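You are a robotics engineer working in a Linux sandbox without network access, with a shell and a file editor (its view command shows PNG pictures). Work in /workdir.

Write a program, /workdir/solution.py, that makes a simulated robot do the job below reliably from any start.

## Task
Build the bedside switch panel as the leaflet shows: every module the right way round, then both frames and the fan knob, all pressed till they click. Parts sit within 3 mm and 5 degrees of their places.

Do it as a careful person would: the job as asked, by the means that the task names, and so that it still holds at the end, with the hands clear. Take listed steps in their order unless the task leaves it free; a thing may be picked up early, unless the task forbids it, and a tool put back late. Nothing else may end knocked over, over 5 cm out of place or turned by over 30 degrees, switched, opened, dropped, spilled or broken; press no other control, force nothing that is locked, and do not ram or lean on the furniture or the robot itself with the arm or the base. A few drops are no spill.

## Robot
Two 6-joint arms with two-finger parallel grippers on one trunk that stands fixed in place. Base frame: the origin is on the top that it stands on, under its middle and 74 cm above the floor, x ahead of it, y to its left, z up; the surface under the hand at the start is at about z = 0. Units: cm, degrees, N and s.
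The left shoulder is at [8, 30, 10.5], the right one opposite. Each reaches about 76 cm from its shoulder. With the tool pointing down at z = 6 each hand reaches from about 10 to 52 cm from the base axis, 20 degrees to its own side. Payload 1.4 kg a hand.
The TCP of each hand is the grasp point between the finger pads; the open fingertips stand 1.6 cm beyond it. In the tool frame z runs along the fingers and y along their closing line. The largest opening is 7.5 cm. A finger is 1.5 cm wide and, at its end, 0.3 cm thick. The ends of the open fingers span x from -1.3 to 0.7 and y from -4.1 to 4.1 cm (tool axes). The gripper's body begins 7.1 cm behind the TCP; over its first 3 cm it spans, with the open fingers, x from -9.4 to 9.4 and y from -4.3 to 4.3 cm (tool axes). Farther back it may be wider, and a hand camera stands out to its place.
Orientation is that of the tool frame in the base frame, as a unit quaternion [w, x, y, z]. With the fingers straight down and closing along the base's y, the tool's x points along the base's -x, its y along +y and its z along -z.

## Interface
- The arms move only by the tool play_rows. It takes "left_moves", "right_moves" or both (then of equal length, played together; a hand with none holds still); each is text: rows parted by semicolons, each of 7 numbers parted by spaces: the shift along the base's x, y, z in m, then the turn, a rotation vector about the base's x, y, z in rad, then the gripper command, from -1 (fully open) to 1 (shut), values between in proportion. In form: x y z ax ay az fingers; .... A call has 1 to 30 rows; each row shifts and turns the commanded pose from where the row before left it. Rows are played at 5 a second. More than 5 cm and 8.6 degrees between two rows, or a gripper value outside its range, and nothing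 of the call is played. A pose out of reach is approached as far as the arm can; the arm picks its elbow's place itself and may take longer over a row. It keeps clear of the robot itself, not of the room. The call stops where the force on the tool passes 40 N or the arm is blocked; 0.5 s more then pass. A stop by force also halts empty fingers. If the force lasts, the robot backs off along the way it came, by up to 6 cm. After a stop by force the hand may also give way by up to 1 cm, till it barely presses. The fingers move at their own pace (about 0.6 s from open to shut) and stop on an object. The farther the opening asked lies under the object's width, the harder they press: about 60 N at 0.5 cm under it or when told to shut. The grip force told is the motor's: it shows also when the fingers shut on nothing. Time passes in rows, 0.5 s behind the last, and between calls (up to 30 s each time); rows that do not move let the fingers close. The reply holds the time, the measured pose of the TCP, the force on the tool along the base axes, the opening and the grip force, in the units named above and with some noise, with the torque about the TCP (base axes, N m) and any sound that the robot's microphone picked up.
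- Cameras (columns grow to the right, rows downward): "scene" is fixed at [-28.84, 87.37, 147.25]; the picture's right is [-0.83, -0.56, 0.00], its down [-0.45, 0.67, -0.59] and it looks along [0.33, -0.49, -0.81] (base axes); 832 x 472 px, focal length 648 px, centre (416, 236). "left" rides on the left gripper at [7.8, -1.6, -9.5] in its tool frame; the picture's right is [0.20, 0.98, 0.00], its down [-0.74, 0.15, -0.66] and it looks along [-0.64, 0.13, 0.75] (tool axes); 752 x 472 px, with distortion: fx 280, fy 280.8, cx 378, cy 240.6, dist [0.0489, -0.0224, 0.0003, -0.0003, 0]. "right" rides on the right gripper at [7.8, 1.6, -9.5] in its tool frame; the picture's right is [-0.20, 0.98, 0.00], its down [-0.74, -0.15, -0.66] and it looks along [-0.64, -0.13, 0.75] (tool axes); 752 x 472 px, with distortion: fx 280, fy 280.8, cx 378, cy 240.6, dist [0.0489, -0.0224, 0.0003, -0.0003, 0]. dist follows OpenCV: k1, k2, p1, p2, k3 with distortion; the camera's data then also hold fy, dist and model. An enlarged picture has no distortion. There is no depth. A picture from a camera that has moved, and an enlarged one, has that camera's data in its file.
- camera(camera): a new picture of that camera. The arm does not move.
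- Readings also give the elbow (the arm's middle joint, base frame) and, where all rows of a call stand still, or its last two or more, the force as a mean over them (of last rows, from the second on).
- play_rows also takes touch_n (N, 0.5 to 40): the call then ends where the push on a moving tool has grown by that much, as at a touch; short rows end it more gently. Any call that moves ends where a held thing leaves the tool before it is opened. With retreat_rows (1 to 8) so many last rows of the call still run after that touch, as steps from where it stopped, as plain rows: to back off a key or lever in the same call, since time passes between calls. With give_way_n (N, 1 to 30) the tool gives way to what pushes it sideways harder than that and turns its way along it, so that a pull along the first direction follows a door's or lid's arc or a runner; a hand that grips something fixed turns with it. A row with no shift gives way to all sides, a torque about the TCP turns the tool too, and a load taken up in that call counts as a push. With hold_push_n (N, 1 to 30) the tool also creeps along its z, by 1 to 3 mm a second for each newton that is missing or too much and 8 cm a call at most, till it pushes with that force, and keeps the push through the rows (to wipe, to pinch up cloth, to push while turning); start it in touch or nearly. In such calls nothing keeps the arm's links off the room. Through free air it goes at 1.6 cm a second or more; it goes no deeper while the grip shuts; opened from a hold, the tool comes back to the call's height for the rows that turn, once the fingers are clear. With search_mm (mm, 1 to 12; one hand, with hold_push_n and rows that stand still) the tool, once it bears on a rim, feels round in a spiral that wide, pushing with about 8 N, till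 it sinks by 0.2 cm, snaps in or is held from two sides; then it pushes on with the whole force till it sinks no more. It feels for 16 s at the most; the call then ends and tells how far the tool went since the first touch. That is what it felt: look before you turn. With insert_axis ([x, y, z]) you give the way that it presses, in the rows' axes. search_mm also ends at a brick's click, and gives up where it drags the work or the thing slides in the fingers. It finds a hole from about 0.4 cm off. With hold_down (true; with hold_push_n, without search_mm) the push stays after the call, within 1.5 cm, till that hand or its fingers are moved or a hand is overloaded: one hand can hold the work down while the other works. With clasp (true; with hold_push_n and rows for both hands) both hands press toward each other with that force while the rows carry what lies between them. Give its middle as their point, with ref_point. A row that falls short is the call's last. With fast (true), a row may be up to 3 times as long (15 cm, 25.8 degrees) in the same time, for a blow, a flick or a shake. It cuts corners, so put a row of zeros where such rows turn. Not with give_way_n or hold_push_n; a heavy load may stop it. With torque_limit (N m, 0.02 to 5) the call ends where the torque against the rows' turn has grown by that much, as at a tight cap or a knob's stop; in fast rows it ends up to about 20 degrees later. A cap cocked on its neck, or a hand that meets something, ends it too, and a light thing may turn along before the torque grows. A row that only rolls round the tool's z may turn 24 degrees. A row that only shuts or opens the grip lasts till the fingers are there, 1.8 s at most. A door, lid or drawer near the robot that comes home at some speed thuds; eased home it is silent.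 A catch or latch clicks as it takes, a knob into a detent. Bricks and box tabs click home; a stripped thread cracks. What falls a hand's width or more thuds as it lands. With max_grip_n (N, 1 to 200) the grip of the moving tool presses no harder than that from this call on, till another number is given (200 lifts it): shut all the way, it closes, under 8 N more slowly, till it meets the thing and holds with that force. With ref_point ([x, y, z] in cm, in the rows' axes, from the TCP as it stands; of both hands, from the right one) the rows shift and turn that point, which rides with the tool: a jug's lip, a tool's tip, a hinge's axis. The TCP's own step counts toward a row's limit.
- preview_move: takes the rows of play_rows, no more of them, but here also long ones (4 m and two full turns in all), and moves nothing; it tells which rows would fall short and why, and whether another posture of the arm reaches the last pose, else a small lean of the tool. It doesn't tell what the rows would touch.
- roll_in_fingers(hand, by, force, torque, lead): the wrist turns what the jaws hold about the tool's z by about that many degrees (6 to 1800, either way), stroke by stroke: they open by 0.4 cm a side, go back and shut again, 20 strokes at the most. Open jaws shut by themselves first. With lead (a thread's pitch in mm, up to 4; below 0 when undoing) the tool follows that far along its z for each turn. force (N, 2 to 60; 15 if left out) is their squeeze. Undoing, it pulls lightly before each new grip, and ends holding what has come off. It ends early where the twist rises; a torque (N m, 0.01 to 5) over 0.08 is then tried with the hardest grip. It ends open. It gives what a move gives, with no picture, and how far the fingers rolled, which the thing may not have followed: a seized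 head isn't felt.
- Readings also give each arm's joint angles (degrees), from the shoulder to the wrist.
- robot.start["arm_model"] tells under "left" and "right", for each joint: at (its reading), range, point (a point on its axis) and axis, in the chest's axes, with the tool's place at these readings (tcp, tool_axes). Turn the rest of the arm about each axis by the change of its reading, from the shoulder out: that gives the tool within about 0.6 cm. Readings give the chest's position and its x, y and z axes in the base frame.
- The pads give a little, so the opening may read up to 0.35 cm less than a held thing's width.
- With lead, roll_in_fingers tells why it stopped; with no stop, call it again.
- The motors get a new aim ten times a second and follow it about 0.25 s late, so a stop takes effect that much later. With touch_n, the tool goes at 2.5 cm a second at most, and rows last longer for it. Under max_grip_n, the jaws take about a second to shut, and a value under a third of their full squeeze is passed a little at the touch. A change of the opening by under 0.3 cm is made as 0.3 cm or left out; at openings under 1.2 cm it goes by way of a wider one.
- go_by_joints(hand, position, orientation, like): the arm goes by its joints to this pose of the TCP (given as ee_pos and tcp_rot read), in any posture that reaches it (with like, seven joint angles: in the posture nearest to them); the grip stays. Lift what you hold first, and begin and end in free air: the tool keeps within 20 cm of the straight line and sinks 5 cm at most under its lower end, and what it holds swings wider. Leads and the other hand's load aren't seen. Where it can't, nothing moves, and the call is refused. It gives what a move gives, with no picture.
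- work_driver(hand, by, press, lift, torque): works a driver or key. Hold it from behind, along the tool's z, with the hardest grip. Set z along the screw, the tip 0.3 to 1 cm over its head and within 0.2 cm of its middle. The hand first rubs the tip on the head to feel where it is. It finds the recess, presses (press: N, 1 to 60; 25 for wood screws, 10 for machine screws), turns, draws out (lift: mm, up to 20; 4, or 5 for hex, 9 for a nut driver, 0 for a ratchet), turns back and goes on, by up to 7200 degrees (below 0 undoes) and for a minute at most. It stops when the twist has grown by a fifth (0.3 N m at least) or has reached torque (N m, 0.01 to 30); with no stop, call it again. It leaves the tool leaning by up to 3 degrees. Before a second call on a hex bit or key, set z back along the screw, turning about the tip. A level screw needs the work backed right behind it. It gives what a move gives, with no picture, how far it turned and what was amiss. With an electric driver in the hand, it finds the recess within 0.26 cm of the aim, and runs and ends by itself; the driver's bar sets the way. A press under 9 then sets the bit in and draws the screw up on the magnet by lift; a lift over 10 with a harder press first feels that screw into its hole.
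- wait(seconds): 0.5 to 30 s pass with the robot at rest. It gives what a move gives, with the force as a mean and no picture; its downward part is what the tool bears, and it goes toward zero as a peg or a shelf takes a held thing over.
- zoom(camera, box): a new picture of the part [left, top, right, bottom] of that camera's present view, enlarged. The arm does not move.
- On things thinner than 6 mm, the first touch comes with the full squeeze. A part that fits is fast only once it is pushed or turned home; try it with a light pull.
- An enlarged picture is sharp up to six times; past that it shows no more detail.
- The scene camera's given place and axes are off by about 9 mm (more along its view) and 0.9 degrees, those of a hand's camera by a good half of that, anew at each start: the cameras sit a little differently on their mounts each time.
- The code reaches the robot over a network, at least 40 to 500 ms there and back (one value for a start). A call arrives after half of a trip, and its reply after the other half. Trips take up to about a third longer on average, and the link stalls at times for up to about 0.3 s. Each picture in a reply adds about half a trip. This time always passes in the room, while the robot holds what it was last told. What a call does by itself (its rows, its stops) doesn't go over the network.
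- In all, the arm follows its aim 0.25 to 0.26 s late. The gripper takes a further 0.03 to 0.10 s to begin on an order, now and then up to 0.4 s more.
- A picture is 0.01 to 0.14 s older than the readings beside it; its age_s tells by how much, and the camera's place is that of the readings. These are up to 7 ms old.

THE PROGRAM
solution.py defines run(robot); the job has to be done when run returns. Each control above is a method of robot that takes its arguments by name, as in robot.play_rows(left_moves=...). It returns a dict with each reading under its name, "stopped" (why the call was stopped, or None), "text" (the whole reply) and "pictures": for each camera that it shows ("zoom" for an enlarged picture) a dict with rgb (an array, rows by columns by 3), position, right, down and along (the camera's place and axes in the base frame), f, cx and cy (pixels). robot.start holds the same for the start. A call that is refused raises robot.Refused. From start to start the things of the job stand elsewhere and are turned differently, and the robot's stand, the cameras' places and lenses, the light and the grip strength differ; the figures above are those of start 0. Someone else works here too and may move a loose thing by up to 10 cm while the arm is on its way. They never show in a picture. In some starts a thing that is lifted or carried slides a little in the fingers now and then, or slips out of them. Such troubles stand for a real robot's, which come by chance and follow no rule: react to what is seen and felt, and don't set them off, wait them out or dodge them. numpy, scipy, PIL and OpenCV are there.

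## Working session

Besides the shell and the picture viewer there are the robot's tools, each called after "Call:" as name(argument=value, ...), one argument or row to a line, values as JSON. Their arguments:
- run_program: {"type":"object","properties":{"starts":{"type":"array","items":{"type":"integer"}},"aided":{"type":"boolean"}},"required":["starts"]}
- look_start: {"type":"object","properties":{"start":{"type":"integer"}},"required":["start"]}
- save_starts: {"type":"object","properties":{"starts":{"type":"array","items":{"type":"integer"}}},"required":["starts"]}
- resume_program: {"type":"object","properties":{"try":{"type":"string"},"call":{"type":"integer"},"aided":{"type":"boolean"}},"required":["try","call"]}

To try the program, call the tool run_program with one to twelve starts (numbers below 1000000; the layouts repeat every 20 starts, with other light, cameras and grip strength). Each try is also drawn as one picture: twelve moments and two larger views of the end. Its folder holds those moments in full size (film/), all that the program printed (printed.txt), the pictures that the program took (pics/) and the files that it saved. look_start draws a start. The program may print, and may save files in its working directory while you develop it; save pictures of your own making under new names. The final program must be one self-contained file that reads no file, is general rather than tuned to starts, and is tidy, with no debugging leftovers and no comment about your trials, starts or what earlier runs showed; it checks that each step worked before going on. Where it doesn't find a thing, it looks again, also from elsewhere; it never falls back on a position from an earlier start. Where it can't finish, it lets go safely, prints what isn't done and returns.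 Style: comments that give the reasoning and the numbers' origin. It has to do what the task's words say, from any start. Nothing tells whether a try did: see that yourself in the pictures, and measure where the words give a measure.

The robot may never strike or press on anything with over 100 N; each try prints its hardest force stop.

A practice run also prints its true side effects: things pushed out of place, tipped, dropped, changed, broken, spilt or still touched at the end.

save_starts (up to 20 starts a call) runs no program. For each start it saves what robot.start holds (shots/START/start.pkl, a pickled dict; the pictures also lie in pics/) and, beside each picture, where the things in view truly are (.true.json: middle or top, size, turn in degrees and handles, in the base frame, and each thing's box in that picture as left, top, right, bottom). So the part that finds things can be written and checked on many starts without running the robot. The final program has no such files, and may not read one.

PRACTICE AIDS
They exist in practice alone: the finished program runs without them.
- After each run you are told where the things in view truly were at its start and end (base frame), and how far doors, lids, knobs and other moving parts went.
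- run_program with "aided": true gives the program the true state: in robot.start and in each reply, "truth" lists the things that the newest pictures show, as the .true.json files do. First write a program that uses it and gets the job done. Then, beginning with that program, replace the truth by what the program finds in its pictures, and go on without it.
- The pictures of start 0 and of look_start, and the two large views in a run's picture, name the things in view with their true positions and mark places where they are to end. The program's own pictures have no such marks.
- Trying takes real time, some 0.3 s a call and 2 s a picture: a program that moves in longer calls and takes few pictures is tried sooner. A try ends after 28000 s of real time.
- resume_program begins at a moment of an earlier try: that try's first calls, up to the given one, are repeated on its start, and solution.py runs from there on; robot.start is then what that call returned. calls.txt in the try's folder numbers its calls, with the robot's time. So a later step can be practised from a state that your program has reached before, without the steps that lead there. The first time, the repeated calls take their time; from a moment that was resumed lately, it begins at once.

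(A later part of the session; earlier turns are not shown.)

```bash
cd /workdir; python3 -c "
import json
for s in range(0,20):
  T={}
  for c in ['scene','left','right']:
    for t in json.load(open(f'shots/{s}/pics/000_{c}.true.json'))['things']:
        T[(t['name'],tuple(t['centre']))]=t
  print('start',s, len(T))
  print('   '+' | '.join('%s %s y%d t%d'%(t['name'].replace(' switch','').replace(' module',''),','.join(map(str,t['centre'])),t['yaw'],t['tilt']) for t in T.values()))
"
python3 -c "
import pickle,numpy as np
for s in range(20):
    d=pickle.load(open(f'/workdir/shots/{s}/start.pkl','rb'))
    p=d['pictures']
    print(s,p['scene']['position'],p['scene']['f'],p['scene']['rgb'].shape,p['left']['f'],p['left']['cx'],p['left']['cy'],p['left']['rgb'].shape,p['left']['dist'][:2],p['right']['f'],d['left_ee_pos'],d['right_ee_pos'])
"
```

```text
start 0 16
   switch panel 32.8,4.7,2.1 y-94 t0 | lamp 30.0,-31.3,1.8 y-161 t86 | lamp 33.1,36.7,1.8 y-60 t86 | fan regulator 33.9,-22.6,3.0 y-90 t0 | privacy 25.0,26.1,1.8 y-163 t86 | lamp 27.2,21.6,2.5 y-90 t0 | charger 25.8,40.1,1.7 y98 t75 | service 28.2,-22.4,1.8 y-73 t86 | blank 34.1,22.2,1.8 y-26 t86 | lamp 37.0,-12.1,1.8 y-159 t86 | socket 34.5,29.6,2.5 y-148 t0 | cover frame 44.7,28.6,2.1 y-90 t0 | cover frame 43.4,-20.6,2.1 y-90 t0 | fan knob 27.8,-13.9,1.7 y12 t0 | parts board 36.2,28.6,0.8 y-90 t0 | parts board 34.9,-20.6,0.8 y-90 t0
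start 1 16
   switch panel 28.6,-0.6,2.1 y-90 t0 | lamp 26.6,-29.0,1.8 y-118 t86 | lamp 33.9,30.2,2.5 y-91 t0 | fan regulator 34.2,-25.8,3.0 y-91 t0 | privacy 25.0,19.0,1.8 y91 t86 | lamp 20.9,14.0,1.7 y166 t89 | charger 24.1,33.7,1.8 y-126 t86 | service 26.2,-23.7,2.5 y-91 t0 | blank 31.7,16.0,1.8 y17 t86 | lamp 36.9,-18.7,1.8 y49 t86 | socket 33.8,22.9,2.5 y-91 t0 | cover frame 43.3,23.0,2.1 y-91 t0 | cover frame 43.7,-23.9,2.1 y-91 t0 | fan knob 21.2,-17.3,1.3 y-74 t22 | parts board 35.2,-23.8,0.8 y-91 t0 | parts board 34.8,23.2,0.8 y-91 t0
start 2 16
   switch panel 36.1,-1.3,2.1 y-98 t0 | lamp 26.8,-33.0,1.8 y-123 t86 | lamp 33.9,30.5,2.5 y-90 t0 | fan regulator 33.9,-27.5,3.0 y-90 t0 | privacy 24.0,23.2,1.8 y167 t86 | lamp 25.9,16.5,2.5 y-90 t0 | charger 23.5,32.8,1.8 y-169 t86 | service 25.9,-25.5,2.5 y-90 t0 | blank 30.6,16.4,1.8 y-177 t86 | lamp 33.9,-18.5,2.5 y-90 t0 | socket 33.9,23.2,2.5 y-90 t0 | cover frame 43.4,23.5,2.1 y-90 t0 | cover frame 43.4,-25.5,2.1 y-90 t0 | fan knob 28.5,-17.7,1.7 y9 t0 | parts board 34.9,-25.5,0.8 y-90 t0 | parts board 34.9,23.5,0.8 y-90 t0
start 3 16
   switch panel 26.0,-6.8,2.1 y179 t0 | lamp 23.5,-38.0,1.8 y107 t86 | lamp 34.9,25.2,2.5 y-90 t0 | fan regulator 33.9,-32.5,3.0 y-90 t0 | privacy 24.6,20.6,1.8 y-41 t86 | lamp 21.9,11.7,1.6 y-171 t84 | charger 25.1,26.5,1.8 y-72 t86 | service 25.9,-32.8,1.8 y-19 t86 | blank 34.9,10.7,2.5 y-90 t0 | lamp 31.2,-23.4,1.8 y-171 t86 | socket 32.9,19.6,2.5 y-101 t0 | cover frame 44.4,18.2,2.1 y-90 t0 | cover frame 43.4,-30.5,2.1 y-90 t0 | fan knob 21.2,-20.1,1.4 y-153 t31 | parts board 34.9,-30.5,0.8 y-90 t0 | parts board 35.9,18.2,0.8 y-90 t0
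start 4 16
   switch panel 33.8,-2.2,2.1 y-94 t0 | lamp 33.7,31.7,2.5 y-89 t0 | fan regulator 33.9,-27.5,3.0 y-90 t0 | privacy 25.8,24.6,2.5 y-89 t0 | lamp 27.1,16.7,1.8 y-156 t86 | charger 25.7,31.6,2.5 y-89 t0 | service 28.3,-29.7,1.8 y71 t86 | blank 33.9,17.2,2.5 y-89 t0 | lamp 29.9,-18.9,1.8 y178 t86 | socket 33.8,24.4,2.5 y-89 t0 | cover frame 43.3,24.8,2.1 y-89 t0 | cover frame 43.4,-25.5,2.1 y-90 t0 | fan knob 25.9,-18.5,1.7 y-90 t0 | parts board 34.8,24.7,0.8 y-89 t0 | parts board 34.9,-25.5,0.8 y-90 t0 | leaflet 60.9,7.6,13.3 y-95 t0
start 5 16
   switch panel 33.3,-1.3,2.1 y-81 t0 | lamp 28.3,-31.5,1.8 y-90 t86 | lamp 33.9,30.5,2.5 y-90 t0 | fan regulator 34.2,-24.6,3.0 y71 t0 | privacy 25.2,21.6,1.8 y113 t86 | charger 25.9,31.6,1.8 y-93 t86 | service 25.9,-25.5,2.5 y-90 t0 | blank 33.9,16.0,2.5 y-90 t0 | lamp 33.9,-18.5,2.5 y-90 t0 | socket 33.9,23.2,2.5 y-90 t0 | cover frame 43.4,23.5,2.1 y-90 t0 | cover frame 43.4,-25.5,2.1 y-90 t0 | fan knob 23.6,-17.4,1.7 y11 t0 | parts board 34.9,-25.5,0.8 y-90 t0 | parts board 34.9,23.5,0.8 y-90 t0 | leaflet 61.7,-7.1,13.3 y-91 t0
start 6 16
   switch panel 27.8,-0.9,2.1 y-97 t0 | lamp 23.8,-32.7,1.8 y-174 t86 | lamp 33.9,30.5,2.5 y-90 t0 | fan regulator 33.0,-34.7,3.0 y-161 t0 | privacy 25.9,23.5,2.5 y-90 t0 | lamp 25.9,16.5,2.5 y-90 t0 | charger 24.5,32.1,1.8 y-136 t86 | service 26.1,-25.7,2.5 y-92 t0 | blank 33.9,16.0,2.5 y-90 t0 | lamp 37.8,-17.0,1.8 y-167 t86 | socket 33.9,23.2,2.5 y-90 t0 | cover frame 43.4,23.5,2.1 y-90 t0 | cover frame 43.6,-26.2,2.1 y-92 t0 | fan knob 22.9,-21.3,1.7 y-64 t0 | parts board 35.1,-25.9,0.8 y-92 t0 | parts board 34.9,23.5,0.8 y-90 t0
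start 7 16
   switch panel 31.6,-5.5,2.1 y-93 t0 | lamp 26.7,-40.7,2.5 y-86 t0 | lamp 34.6,27.5,1.8 y51 t86 | fan regulator 33.3,-40.7,3.0 y-102 t0 | privacy 28.8,18.6,1.8 y-8 t86 | lamp 25.0,12.7,1.8 y127 t86 | charger 24.5,28.6,1.8 y51 t86 | service 23.6,-33.4,1.8 y-141 t86 | blank 33.9,11.0,2.5 y-90 t0 | lamp 38.2,-29.1,1.8 y-4 t86 | socket 33.9,18.2,2.5 y-90 t0 | cover frame 43.4,18.5,2.1 y-90 t0 | cover frame 43.7,-32.6,2.1 y-86 t0 | fan knob 22.9,-22.2,1.5 y42 t29 | parts board 35.2,-33.1,0.8 y-86 t0 | parts board 34.9,18.5,0.8 y-90 t0
start 8 16
   switch panel 29.2,-0.4,2.1 y-93 t0 | lamp 28.3,-35.7,1.8 y45 t86 | lamp 34.4,32.5,1.8 y-73 t86 | fan regulator 31.0,-27.2,3.0 y169 t0 | privacy 25.9,23.5,2.5 y-90 t0 | charger 25.9,30.5,2.5 y-90 t0 | service 24.2,-26.5,1.8 y-107 t86 | blank 32.1,16.7,1.8 y147 t86 | lamp 34.1,-19.0,2.5 y-90 t0 | socket 32.4,26.3,2.5 y-156 t0 | cover frame 43.4,23.5,2.1 y-90 t0 | cover frame 43.6,-26.0,2.1 y-90 t0 | fan knob 24.0,-15.3,1.7 y-47 t0 | parts board 35.1,-26.0,0.8 y-90 t0 | parts board 34.9,23.5,0.8 y-90 t0 | leaflet 60.4,-1.6,13.3 y-92 t0
start 9 16
   switch panel 29.4,8.6,2.1 y-90 t0 | lamp 25.5,-24.2,1.8 y-150 t86 | lamp 30.8,39.9,1.8 y-112 t86 | fan regulator 33.0,-24.3,3.0 y161 t0 | privacy 26.4,33.4,2.5 y-88 t0 | lamp 21.1,27.7,1.5 y-168 t106 | charger 23.7,39.0,1.8 y-29 t86 | service 26.2,-17.3,1.8 y62 t86 | blank 37.7,25.4,1.8 y-70 t86 | lamp 34.3,-8.8,2.5 y-95 t0 | socket 34.4,33.3,2.5 y-88 t0 | cover frame 43.9,33.8,2.1 y-88 t0 | cover frame 43.2,-16.6,2.1 y-95 t0 | fan knob 26.4,-8.1,1.7 y-95 t0 | parts board 35.4,33.6,0.8 y-88 t0 | parts board 34.7,-15.9,0.8 y-95 t0
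start 10 16
   switch panel 34.0,-9.1,2.1 y91 t0 | lamp 25.9,-43.1,1.8 y84 t86 | lamp 33.9,20.5,2.5 y-90 t0 | fan regulator 29.0,-30.6,3.0 y-91 t0 | privacy 25.9,13.5,2.5 y-90 t0 | lamp 24.0,6.2,1.8 y20 t86 | charger 24.2,22.7,1.8 y134 t86 | service 29.0,-37.9,1.8 y-57 t86 | blank 33.9,6.0,2.5 y-90 t0 | lamp 37.6,-26.4,1.8 y86 t86 | socket 34.9,13.6,2.5 y-157 t0 | cover frame 43.4,13.5,2.1 y-90 t0 | cover frame 44.5,-33.2,2.1 y-91 t0 | fan knob 23.8,-24.9,1.7 y-68 t0 | parts board 36.0,-33.0,0.8 y-91 t0 | parts board 34.9,13.5,0.8 y-90 t0
start 11 16
   switch panel 32.3,-6.4,2.1 y-91 t0 | lamp 19.0,-38.2,1.8 y176 t86 | fan regulator 29.1,-33.8,3.0 y71 t0 | privacy 20.8,18.2,2.5 y-94 t0 | lamp 20.2,11.2,2.5 y-94 t0 | charger 20.0,22.8,1.8 y-68 t86 | service 23.9,-33.0,1.8 y5 t86 | blank 28.2,10.1,2.5 y-94 t0 | lamp 28.9,-23.5,2.5 y-90 t0 | socket 29.6,17.1,2.5 y-4 t0 | cover frame 38.2,16.9,2.1 y-94 t0 | cover frame 38.4,-30.5,2.1 y-90 t0 | fan knob 17.8,-21.4,1.7 y139 t0 | parts board 29.9,-30.5,0.8 y-90 t0 | parts board 29.7,17.5,0.8 y-94 t0 | leaflet 58.1,-12.0,13.3 y-90 t0
start 12 16
   switch panel 36.0,-1.1,2.1 y-82 t0 | lamp 27.7,-31.1,1.8 y49 t86 | lamp 33.9,30.5,2.5 y-90 t0 | fan regulator 33.8,-28.2,3.0 y-91 t0 | privacy 27.9,23.1,1.8 y-157 t86 | lamp 24.1,16.1,1.8 y58 t86 | charger 22.6,33.1,1.8 y-169 t86 | service 23.5,-25.1,1.8 y-126 t86 | blank 31.8,16.6,1.8 y-117 t86 | lamp 32.2,-18.3,1.8 y-55 t86 | socket 33.9,23.2,2.5 y-90 t0 | cover frame 43.4,23.5,2.1 y-90 t0 | cover frame 43.3,-26.3,2.1 y-91 t0 | fan knob 21.0,-16.7,1.4 y-121 t23 | parts board 34.8,-26.2,0.8 y-91 t0 | parts board 34.9,23.5,0.8 y-90 t0
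start 13 15
   switch panel 23.1,-5.7,2.1 y173 t0 | lamp 16.3,-37.9,2.5 y-89 t0 | fan regulator 24.4,-39.7,3.0 y27 t0 | privacy 15.4,17.1,1.8 y106 t86 | lamp 18.1,9.9,1.8 y-74 t86 | service 16.1,-30.9,2.5 y-89 t0 | blank 24.8,10.6,2.5 y-90 t0 | lamp 27.3,-25.8,1.8 y-13 t86 | socket 24.8,17.8,2.5 y-90 t0 | cover frame 34.3,18.1,2.1 y-90 t0 | cover frame 33.6,-30.5,2.1 y-89 t0 | fan knob 13.1,-23.8,1.7 y-149 t0 | parts board 25.1,-30.7,0.8 y-89 t0 | parts board 25.8,18.1,0.8 y-90 t0 | leaflet 50.4,-8.1,13.3 y-89 t0
start 14 16
   switch panel 35.9,2.6,2.1 y-2 t0 | lamp 28.0,-29.2,1.8 y25 t86 | lamp 33.9,35.5,2.5 y-90 t0 | fan regulator 33.3,-23.0,3.0 y-93 t0 | privacy 25.9,28.5,2.5 y-90 t0 | charger 23.1,33.7,1.8 y-93 t86 | service 25.4,-20.6,2.5 y-93 t0 | blank 33.9,21.0,2.5 y-90 t0 | lamp 37.8,-17.3,1.8 y-10 t86 | socket 34.8,30.6,2.5 y-78 t0 | cover frame 43.4,28.5,2.1 y-90 t0 | cover frame 42.9,-21.5,2.1 y-93 t0 | fan knob 28.4,-13.6,1.7 y-6 t0 | parts board 34.9,28.5,0.8 y-90 t0 | parts board 34.4,-21.1,0.8 y-93 t0 | leaflet 59.9,6.5,13.3 y-91 t0
start 15 16
   switch panel 24.9,-10.0,2.1 y-92 t0 | lamp 22.4,-45.7,1.8 y-47 t86 | lamp 29.2,22.2,1.8 y-11 t86 | fan regulator 29.3,-40.2,3.0 y-69 t0 | privacy 23.5,14.4,1.8 y24 t86 | lamp 18.4,5.9,1.8 y73 t86 | charger 20.9,20.5,2.5 y-90 t0 | service 19.8,-35.1,1.8 y115 t86 | blank 28.1,5.3,1.8 y-7 t86 | lamp 30.4,-32.7,1.8 y-140 t86 | socket 28.9,13.2,2.5 y-90 t0 | cover frame 38.4,13.5,2.1 y-90 t0 | cover frame 39.1,-35.7,2.1 y-89 t0 | fan knob 18.7,-25.6,1.7 y43 t0 | parts board 30.6,-35.8,0.8 y-89 t0 | parts board 29.9,13.5,0.8 y-90 t0
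start 16 16
   switch panel 33.9,4.9,2.1 y-94 t0 | lamp 25.6,-28.9,2.5 y-98 t0 | lamp 33.9,35.5,2.5 y-90 t0 | fan regulator 34.0,-26.1,3.0 y-112 t0 | privacy 25.9,28.5,2.5 y-90 t0 | lamp 25.9,21.5,2.5 y-90 t0 | charger 28.3,35.9,1.8 y173 t86 | service 27.8,-24.5,1.8 y66 t86 | blank 33.9,21.0,2.5 y-90 t0 | lamp 35.4,-16.1,2.5 y-98 t0 | socket 33.9,28.2,2.5 y-90 t0 | cover frame 43.4,28.5,2.1 y-90 t0 | cover frame 43.9,-24.3,2.1 y-98 t0 | fan knob 21.6,-9.1,0.9 y64 t0 | parts board 34.9,28.5,0.8 y-90 t0 | parts board 35.5,-23.2,0.8 y-98 t0
start 17 16
   switch panel 27.9,-1.4,2.1 y-91 t0 | lamp 25.8,-31.7,2.5 y-92 t0 | lamp 33.8,32.3,2.5 y-83 t0 | fan regulator 33.5,-25.4,3.0 y-5 t0 | privacy 24.3,26.2,1.8 y-61 t86 | charger 27.5,34.2,1.8 y41 t86 | service 24.4,-24.4,1.8 y50 t86 | blank 40.4,14.0,1.5 y-78 t64 | lamp 32.9,-18.2,1.8 y-150 t86 | socket 32.3,26.0,2.5 y121 t0 | cover frame 44.0,26.4,2.1 y-83 t0 | cover frame 43.5,-25.4,2.1 y-92 t0 | fan knob 26.3,-17.7,1.7 y-92 t0 | parts board 35.5,25.5,0.8 y-83 t0 | parts board 35.0,-25.0,0.8 y-92 t0 | leaflet 62.8,-2.6,13.3 y-90 t0
start 18 16
   switch panel 33.3,3.2,2.1 y-89 t0 | lamp 23.2,-28.1,1.8 y166 t86 | lamp 33.5,38.7,1.8 y-125 t86 | fan regulator 34.2,-23.4,3.0 y-93 t0 | privacy 26.4,28.0,1.8 y3 t86 | charger 25.0,38.6,1.8 y155 t86 | service 26.3,-20.9,2.5 y-93 t0 | blank 37.1,22.9,1.8 y-163 t86 | lamp 36.4,-16.4,1.8 y41 t86 | socket 31.9,30.0,2.5 y122 t0 | cover frame 43.8,30.6,2.1 y-85 t0 | cover frame 43.8,-22.0,2.1 y-93 t0 | fan knob 29.2,-12.9,1.7 y-125 t0 | parts board 35.4,29.9,0.8 y-85 t0 | parts board 35.3,-21.5,0.8 y-93 t0 | leaflet 62.1,3.8,13.3 y-89 t0
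start 19 16
   switch panel 31.3,-1.1,2.1 y-86 t0 | lamp 25.9,-32.5,2.5 y-90 t0 | lamp 33.4,34.0,1.8 y-9 t86 | fan regulator 32.8,-26.8,3.0 y-75 t0 | lamp 26.6,16.9,2.5 y-89 t0 | charger 23.9,34.3,1.8 y113 t86 | service 25.9,-25.5,2.5 y-90 t0 | blank 36.8,15.8,1.8 y-76 t86 | lamp 36.8,-19.5,1.8 y-159 t86 | socket 33.6,25.6,2.5 y148 t0 | cover frame 44.0,24.2,2.1 y-89 t0 | cover frame 43.4,-25.5,2.1 y-90 t0 | fan knob 25.9,-18.5,1.7 y-90 t0 | parts board 35.5,24.1,0.8 y-89 t0 | parts board 34.9,-25.5,0.8 y-90 t0 | leaflet 61.8,-5.4,13.3 y-89 t0
0 [-28.84  87.37 147.25] 648.4 (472, 832, 3) 280.0 378.0 240.6 (472, 752, 3) [ 0.0489 -0.0224] 280.0 [39.81, 29.62, 11.28] [39.77, -29.71, 11.99]
1 [-29.46  50.27 116.24] 648.4 (472, 832, 3) 280.0 378.0 240.6 (472, 752, 3) [ 0.0489 -0.0224] 280.0 [39.55, 29.6, 11.41] [39.93, -29.67, 11.59]
2 [  8.58  -0.52 104.89] 600.0 (472, 832, 3) 280.0 378.0 240.6 (472, 752, 3) [ 0.0489 -0.0224] 280.0 [39.77, 29.65, 11.41] [39.65, -29.71, 12.1]
3 [  0.7    6.73 101.22] 501.4 (472, 832, 3) 280.0 378.0 240.6 (472, 752, 3) [ 0.0489 -0.0224] 280.0 [39.78, 29.63, 11.21] [39.86, -29.66, 11.88]
4 [-23.25  -3.52 132.27] 648.4 (472, 832, 3) 280.0 378.0 240.6 (472, 752, 3) [ 0.0489 -0.0224] 280.0 [39.89, 29.61, 10.36] [39.98, -29.65, 12.05]
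5 [-46.03 105.21 117.61] 648.4 (472, 832, 3) 280.0 378.0 240.6 (472, 752, 3) [ 0.0489 -0.0224] 280.0 [39.73, 29.66, 12.06] [39.67, -29.69, 12.61]
6 [  2.2   -0.98 103.12] 648.4 (472, 832, 3) 280.0 378.0 240.6 (472, 752, 3) [ 0.0489 -0.0224] 280.0 [39.74, 29.66, 11.24] [39.81, -29.68, 11.92]
7 [-19.06  74.38 100.54] 648.4 (472, 832, 3) 280.0 378.0 240.6 (472, 752, 3) [ 0.0489 -0.0224] 280.0 [39.79, 29.63, 11.33] [39.83, -29.72, 12.02]
8 [-18.78  99.14 136.06] 648.4 (472, 832, 3) 280.0 378.0 240.6 (472, 752, 3) [ 0.0489 -0.0224] 280.0 [39.79, 29.64, 11.1] [39.88, -29.62, 11.75]
9 [ 10.47  -8.47 103.33] 475.0 (472, 832, 3) 280.0 378.0 240.6 (472, 752, 3) [ 0.0489 -0.0224] 280.0 [39.8, 29.67, 11.21] [39.88, -29.64, 11.88]
10 [-13.    37.17  83.06] 538.4 (472, 832, 3) 280.0 378.0 240.6 (472, 752, 3) [ 0.0489 -0.0224] 280.0 [39.91, 29.66, 11.47] [39.8, -29.63, 12.0]
11 [-22.56  45.74  71.97] 628.4 (472, 832, 3) 280.0 378.0 240.6 (472, 752, 3) [ 0.0489 -0.0224] 280.0 [39.9, 29.65, 11.21] [39.82, -29.68, 11.89]
12 [ -8.42  -0.39 100.47] 648.4 (472, 832, 3) 280.0 378.0 240.6 (472, 752, 3) [ 0.0489 -0.0224] 280.0 [39.79, 29.61, 12.08] [39.49, -29.61, 12.19]
13 [-23.99  45.84  76.58] 612.9 (472, 832, 3) 280.0 378.0 240.6 (472, 752, 3) [ 0.0489 -0.0224] 280.0 [39.41, 29.64, 12.32] [39.69, -29.65, 12.64]
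14 [-43.43  81.82  80.51] 648.4 (472, 832, 3) 280.0 378.0 240.6 (472, 752, 3) [ 0.0489 -0.0224] 280.0 [39.78, 29.61, 10.41] [39.83, -29.62, 11.89]
15 [-27.27  40.31  71.9 ] 648.4 (472, 832, 3) 280.0 378.0 240.6 (472, 752, 3) [ 0.0489 -0.0224] 280.0 [39.79, 29.66, 11.25] [39.79, -29.67, 11.93]
16 [-25.57  67.81  41.77] 648.4 (472, 832, 3) 280.0 378.0 240.6 (472, 752, 3) [ 0.0489 -0.0224] 280.0 [39.89, 29.64, 10.29] [39.83, -29.61, 11.91]
17 [ -2.7   66.12 118.62] 648.4 (472, 832, 3) 280.0 378.0 240.6 (472, 752, 3) [ 0.0489 -0.0224] 280.0 [39.76, 29.6, 11.22] [39.82, -29.66, 11.9]
18 [-8.54 48.62 87.57] 487.2 (472, 832, 3) 280.0 378.0 240.6 (472, 752, 3) [ 0.0489 -0.0224] 280.0 [39.75, 29.65, 11.26] [39.89, -29.64, 11.89]
19 [-9.48 49.45 83.94] 509.0 (472, 832, 3) 280.0 378.0 240.6 (472, 752, 3) [ 0.0489 -0.0224] 280.0 [39.85, 29.64, 11.4] [39.74, -29.63, 12.05]
```

```bash
cd /workdir; mkdir -p tmp; python3 -c "
from PIL import Image
ims=[Image.open(f'shots/{s}/pics/000_scene.png') for s in range(20)]
for k in range(0,20,6):
    W=Image.new('RGB',(832*2,472*3))
    for i,im in enumerate(ims[k:k+6]): W.paste(im,((i%2)*832,(i//2)*472))
    W.save(f'tmp/scenes{k}.png')
"
```

```text
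(no output)
```

View /workdir/tmp/scenes0.png

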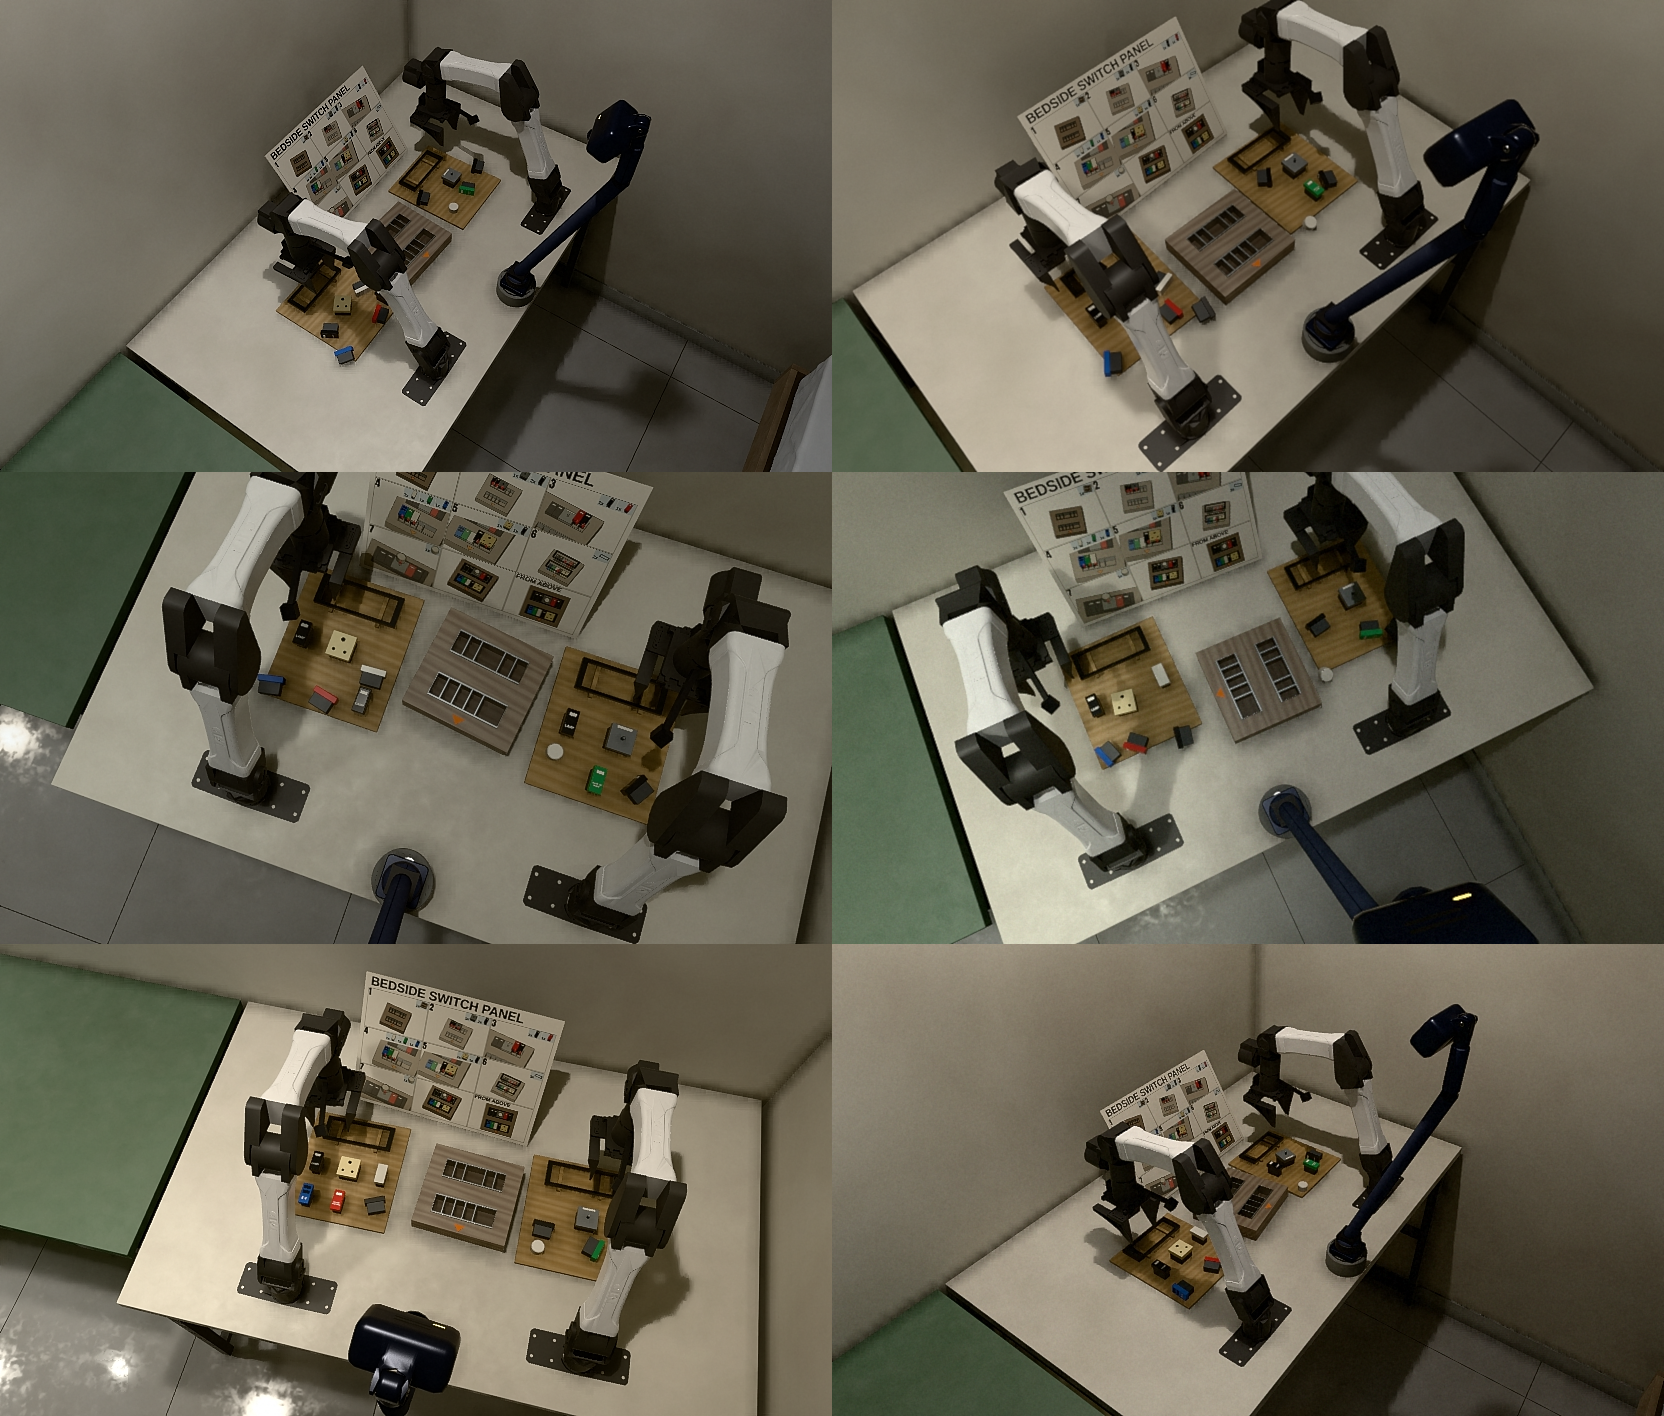

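```bash
cd /workdir; cat > solution.py <<'E'
def run(robot):
    for box in ([355,20,575,210],[360,50,465,125],[420,55,525,130],[470,60,575,135],[355,90,460,165],[410,95,515,170],[465,100,570,175],[350,125,455,200],[400,130,505,205],[455,135,560,210],[405,195,530,315],[290,165,420,295],[510,205,640,335]):
        r=robot.zoom(camera='scene',box=box)
        p=r['pictures']['zoom']
        print({k:(v if k!='rgb' else v.shape) for k,v in p.items()}, r['time'])
    print(r['text'])
E
```

```text
(no output)
```

Call:
run_program(
  starts=[4],
)

```text
start 4: the program crashed; ended at 0 s after 1 calls; force stops 0; side effects: none; picture: runs/003_start4/film.png
truly, at the start (base frame, cm): switch panel middle [33.8, -2.2, 2.1], turned -94.0 degrees; lamp switch middle [33.7, 31.7, 2.5], turned -89.0 degrees; fan regulator middle [33.9, -27.5, 3.0], turned -90.0 degrees; privacy switch middle [25.8, 24.6, 2.5], turned -89.0 degrees; lamp switch middle [27.1, 16.7, 1.8], turned -156.0 degrees; charger module middle [25.7, 31.6, 2.5], turned -89.0 degrees; service switch middle [28.3, -29.7, 1.8], turned 71.0 degrees; blank module middle [33.9, 17.2, 2.5], turned -89.0 degrees; lamp switch middle [29.9, -18.9, 1.8], turned 178.0 degrees; socket module middle [33.8, 24.4, 2.5], turned -89.0 degrees; cover frame middle [43.3, 24.8, 2.1], turned -89.0 degrees; cover frame middle [43.4, -25.5, 2.1], turned -90.0 degrees; fan knob middle [25.9, -18.5, 1.7], turned -90.0 degrees; parts board middle [34.8, 24.7, 0.8], turned -89.0 degrees; parts board middle [34.9, -25.5, 0.8], turned -90.0 degrees; leaflet middle [60.9, 7.6, 13.3], turned -95.0 degrees
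truly, at the end (base frame, cm): switch panel middle [33.8, -2.2, 2.1], turned -94.0 degrees; lamp switch middle [33.7, 31.7, 2.5], turned -89.0 degrees; fan regulator middle [33.9, -27.5, 3.0], turned -90.0 degrees; privacy switch middle [25.8, 24.6, 2.5], turned -89.0 degrees; lamp switch middle [27.1, 16.7, 1.8], turned -156.0 degrees; charger module middle [25.7, 31.6, 2.5], turned -89.0 degrees; service switch middle [28.3, -29.7, 1.8], turned 71.0 degrees; blank module middle [33.9, 17.2, 2.5], turned -89.0 degrees; lamp switch middle [29.9, -18.9, 1.8], turned 178.0 degrees; socket module middle [33.8, 24.4, 2.5], turned -89.0 degrees; cover frame middle [43.3, 24.8, 2.1], turned -89.0 degrees; cover frame middle [43.4, -25.5, 2.1], turned -90.0 degrees; fan knob middle [25.9, -18.5, 1.7], turned -90.0 degrees; parts board middle [34.8, 24.7, 0.8], turned -89.0 degrees; parts board middle [34.9, -25.5, 0.8], turned -90.0 degrees; leaflet middle [60.9, 7.6, 13.3], turned -95.0 degrees
Traceback (most recent call last):
  File "solution.py", line 5, in run
    print({k:(v if k!='rgb' else v.shape) for k,v in p.items()}, r['time'])
                                                                 ~^^^^^^^^
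KeyError: 'time'
```

```bash
cd /workdir; sed -i "s/, r\['time'\])/)/" solution.py
```

```text
(no output)
```

Call:
run_program(
  starts=[4],
)

```text
start 4: the program ran to its end; ended at 2 s after 13 calls; force stops 0; side effects: none; picture: runs/004_start4/film.png
truly, at the start (base frame, cm): switch panel middle [33.8, -2.2, 2.1], turned -94.0 degrees; lamp switch middle [33.7, 31.7, 2.5], turned -89.0 degrees; fan regulator middle [33.9, -27.5, 3.0], turned -90.0 degrees; privacy switch middle [25.8, 24.6, 2.5], turned -89.0 degrees; lamp switch middle [27.1, 16.7, 1.8], turned -156.0 degrees; charger module middle [25.7, 31.6, 2.5], turned -89.0 degrees; service switch middle [28.3, -29.7, 1.8], turned 71.0 degrees; blank module middle [33.9, 17.2, 2.5], turned -89.0 degrees; lamp switch middle [29.9, -18.9, 1.8], turned 178.0 degrees; socket module middle [33.8, 24.4, 2.5], turned -89.0 degrees; cover frame middle [43.3, 24.8, 2.1], turned -89.0 degrees; cover frame middle [43.4, -25.5, 2.1], turned -90.0 degrees; fan knob middle [25.9, -18.5, 1.7], turned -90.0 degrees; parts board middle [34.8, 24.7, 0.8], turned -89.0 degrees; parts board middle [34.9, -25.5, 0.8], turned -90.0 degrees; leaflet middle [60.9, 7.6, 13.3], turned -95.0 degrees
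truly, at the end (base frame, cm): switch panel middle [33.8, -2.2, 2.1], turned -94.0 degrees; lamp switch middle [33.7, 31.7, 2.5], turned -89.0 degrees; fan regulator middle [33.9, -27.5, 3.0], turned -90.0 degrees; privacy switch middle [25.8, 24.6, 2.5], turned -89.0 degrees; lamp switch middle [27.1, 16.7, 1.8], turned -156.0 degrees; charger module middle [25.7, 31.6, 2.5], turned -89.0 degrees; service switch middle [28.3, -29.7, 1.8], turned 71.0 degrees; blank module middle [33.9, 17.2, 2.5], turned -89.0 degrees; lamp switch middle [29.9, -18.9, 1.8], turned 178.0 degrees; socket module middle [33.8, 24.4, 2.5], turned -89.0 degrees; cover frame middle [43.3, 24.8, 2.1], turned -89.0 degrees; cover frame middle [43.4, -25.5, 2.1], turned -90.0 degrees; fan knob middle [25.9, -18.5, 1.7], turned -90.0 degrees; parts board middle [34.8, 24.7, 0.8], turned -89.0 degrees; parts board middle [34.9, -25.5, 0.8], turned -90.0 degrees; leaflet middle [60.9, 7.6, 13.3], turned -95.0 degrees
 , -0.4151]), 'along': array([ 0.4039,  0.0958, -0.9098]), 'f': 4080.6, 'cx': -254.2, 'cy': 1107.6, 'age_s': 0.107, 'rgb': (472, 832, 3)}
{'position': array([-23.25,  -3.52, 132.27]), 'right': array([ 0.2308, -0.973 ,  0.    ]), 'down': array([-0.8852, -0.21  , -0.4151]), 'along': array([ 0.4039,  0.0958, -0.9098]), 'f': 4080.6, 'cx': 469.5, 'cy': 918.8, 'age_s': 0.127, 'rgb': (472, 832, 3)}
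{'position': array([-23.25,  -3.52, 132.27]), 'right': array([ 0.2308, -0.973 ,  0.    ]), 'down': array([-0.8852, -0.21  , -0.4151]), 'along': array([ 0.4039,  0.0958, -0.9098]), 'f': 4080.6, 'cx': 123.4, 'cy': 887.4, 'age_s': 0.114, 'rgb': (472, 832, 3)}
{'position': array([-23.25,  -3.52, 132.27]), 'right': array([ 0.2308, -0.973 ,  0.    ]), 'down': array([-0.8852, -0.21  , -0.4151]), 'along': array([ 0.4039,  0.0958, -0.9098]), 'f': 4080.6, 'cx': -222.8, 'cy': 855.9, 'age_s': 0.111, 'rgb': (472, 832, 3)}
{'position': array([-23.25,  -3.52, 132.27]), 'right': array([ 0.2308, -0.973 ,  0.    ]), 'down': array([-0.8852, -0.21  , -0.4151]), 'along': array([ 0.4039,  0.0958, -0.9098]), 'f': 4080.6, 'cx': 501.0, 'cy': 698.6, 'age_s': 0.099, 'rgb': (472, 832, 3)}
{'position': array([-23.25,  -3.52, 132.27]), 'right': array([ 0.2308, -0.973 ,  0.    ]), 'down': array([-0.8852, -0.21  , -0.4151]), 'along': array([ 0.4039,  0.0958, -0.9098]), 'f': 4080.6, 'cx': 186.3, 'cy': 667.1, 'age_s': 0.129, 'rgb': (472, 832, 3)}
{'position': array([-23.25,  -3.52, 132.27]), 'right': array([ 0.2308, -0.973 ,  0.    ]), 'down': array([-0.8852, -0.21  , -0.4151]), 'along': array([ 0.4039,  0.0958, -0.9098]), 'f': 4080.6, 'cx': -159.8, 'cy': 635.6, 'age_s': 0.116, 'rgb': (472, 832, 3)}
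{'position': array([-23.25,  -3.52, 132.27]), 'right': array([ 0.2308, -0.973 ,  0.    ]), 'down': array([-0.8852, -0.21  , -0.4151]), 'along': array([ 0.4039,  0.0958, -0.9098]), 'f': 2550.4, 'cx': 213.4, 'cy': 161.3, 'age_s': 0.124, 'rgb': (472, 832, 3)}
{'position': array([-23.25,  -3.52, 132.27]), 'right': array([ 0.2308, -0.973 ,  0.    ]), 'down': array([-0.8852, -0.21  , -0.4151]), 'along': array([ 0.4039,  0.0958, -0.9098]), 'f': 2354.2, 'cx': 637.5, 'cy': 257.8, 'age_s': 0.098, 'rgb': (472, 832, 3)}
{'position': array([-23.25,  -3.52, 132.27]), 'right': array([ 0.2308, -0.973 ,  0.    ]), 'down': array([-0.8852, -0.21  , -0.4151]), 'along': array([ 0.4039,  0.0958, -0.9098]), 'f': 2354.2, 'cx': -161.3, 'cy': 112.6, 'age_s': 0.128, 'rgb': (472, 832, 3)}
3.63 times; it has an f, cx and cy of its own
```

```bash
cd /workdir; ls runs/004_start4 runs/004_start4/pics; cat runs/004_start4/calls.txt; tail -3 runs/004_start4/printed.txt | cut -c1-400; cat > tile.py <<'E'
import sys
from PIL import Image
def tile(files,out,cols=2,scale=1.0):
    ims=[Image.open(f).convert('RGB') for f in files]
    ims=[i.resize((int(i.width*scale),int(i.height*scale)),Image.LANCZOS) if scale!=1 else i for i in ims]
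    w=max(i.width for i in ims);h=max(i.height for i in ims)
    W=Image.new('RGB',(w*cols,h*((len(ims)+cols-1)//cols)))
    for k,i in enumerate(ims): W.paste(i,((k%cols)*w,(k//cols)*h))
    W.save(out)
if __name__=='__main__':
    tile(sys.argv[4:],sys.argv[1],int(sys.argv[2]),float(sys.argv[3]))
E
f=($(ls runs/004_start4/pics/*zoom*.png)); python3 tile.py tmp/a.png 2 1 ${f[@]:0:6};  python3 tile.py tmp/b.png 2 1 ${f[@]:6:7}
```

```text
runs/004_start4:
calls.txt
film
film.png
pics
printed.txt
solution.py

runs/004_start4/pics:
000_left.json
000_left.png
000_right.json
000_right.png
000_scene.json
000_scene.png
001_zoom.json
001_zoom.png
002_zoom.json
002_zoom.png
003_zoom.json
003_zoom.png
004_zoom.json
004_zoom.png
005_zoom.json
005_zoom.png
006_zoom.json
006_zoom.png
007_zoom.json
007_zoom.png
008_zoom.json
008_zoom.png
009_zoom.json
009_zoom.png
010_zoom.json
010_zoom.png
011_zoom.json
011_zoom.png
012_zoom.json
012_zoom.png
013_zoom.json
013_zoom.png
1 0.1 s zoom
2 0.2 s zoom
3 0.3 s zoom
4 0.5 s zoom
5 0.6 s zoom
6 0.7 s zoom
7 0.8 s zoom
8 0.9 s zoom
9 1.1 s zoom
10 1.2 s zoom
11 1.5 s zoom
12 1.7 s zoom
13 1.8 s zoom
{'position': array([-23.25,  -3.52, 132.27]), 'right': array([ 0.2308, -0.973 ,  0.    ]), 'down': array([-0.8852, -0.21  , -0.4151]), 'along': array([ 0.4039,  0.0958, -0.9098]), 'f': 2354.2, 'cx': 637.5, 'cy': 257.8, 'age_s': 0.098, 'rgb': (472, 832, 3)}
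{'position': array([-23.25,  -3.52, 132.27]), 'right': array([ 0.2308, -0.973 ,  0.    ]), 'down': array([-0.8852, -0.21  , -0.4151]), 'along': array([ 0.4039,  0.0958, -0.9098]), 'f': 2354.2, 'cx': -161.3, 'cy': 112.6, 'age_s': 0.128, 'rgb': (472, 832, 3)}
3.63 times; it has an f, cx and cy of its own
```

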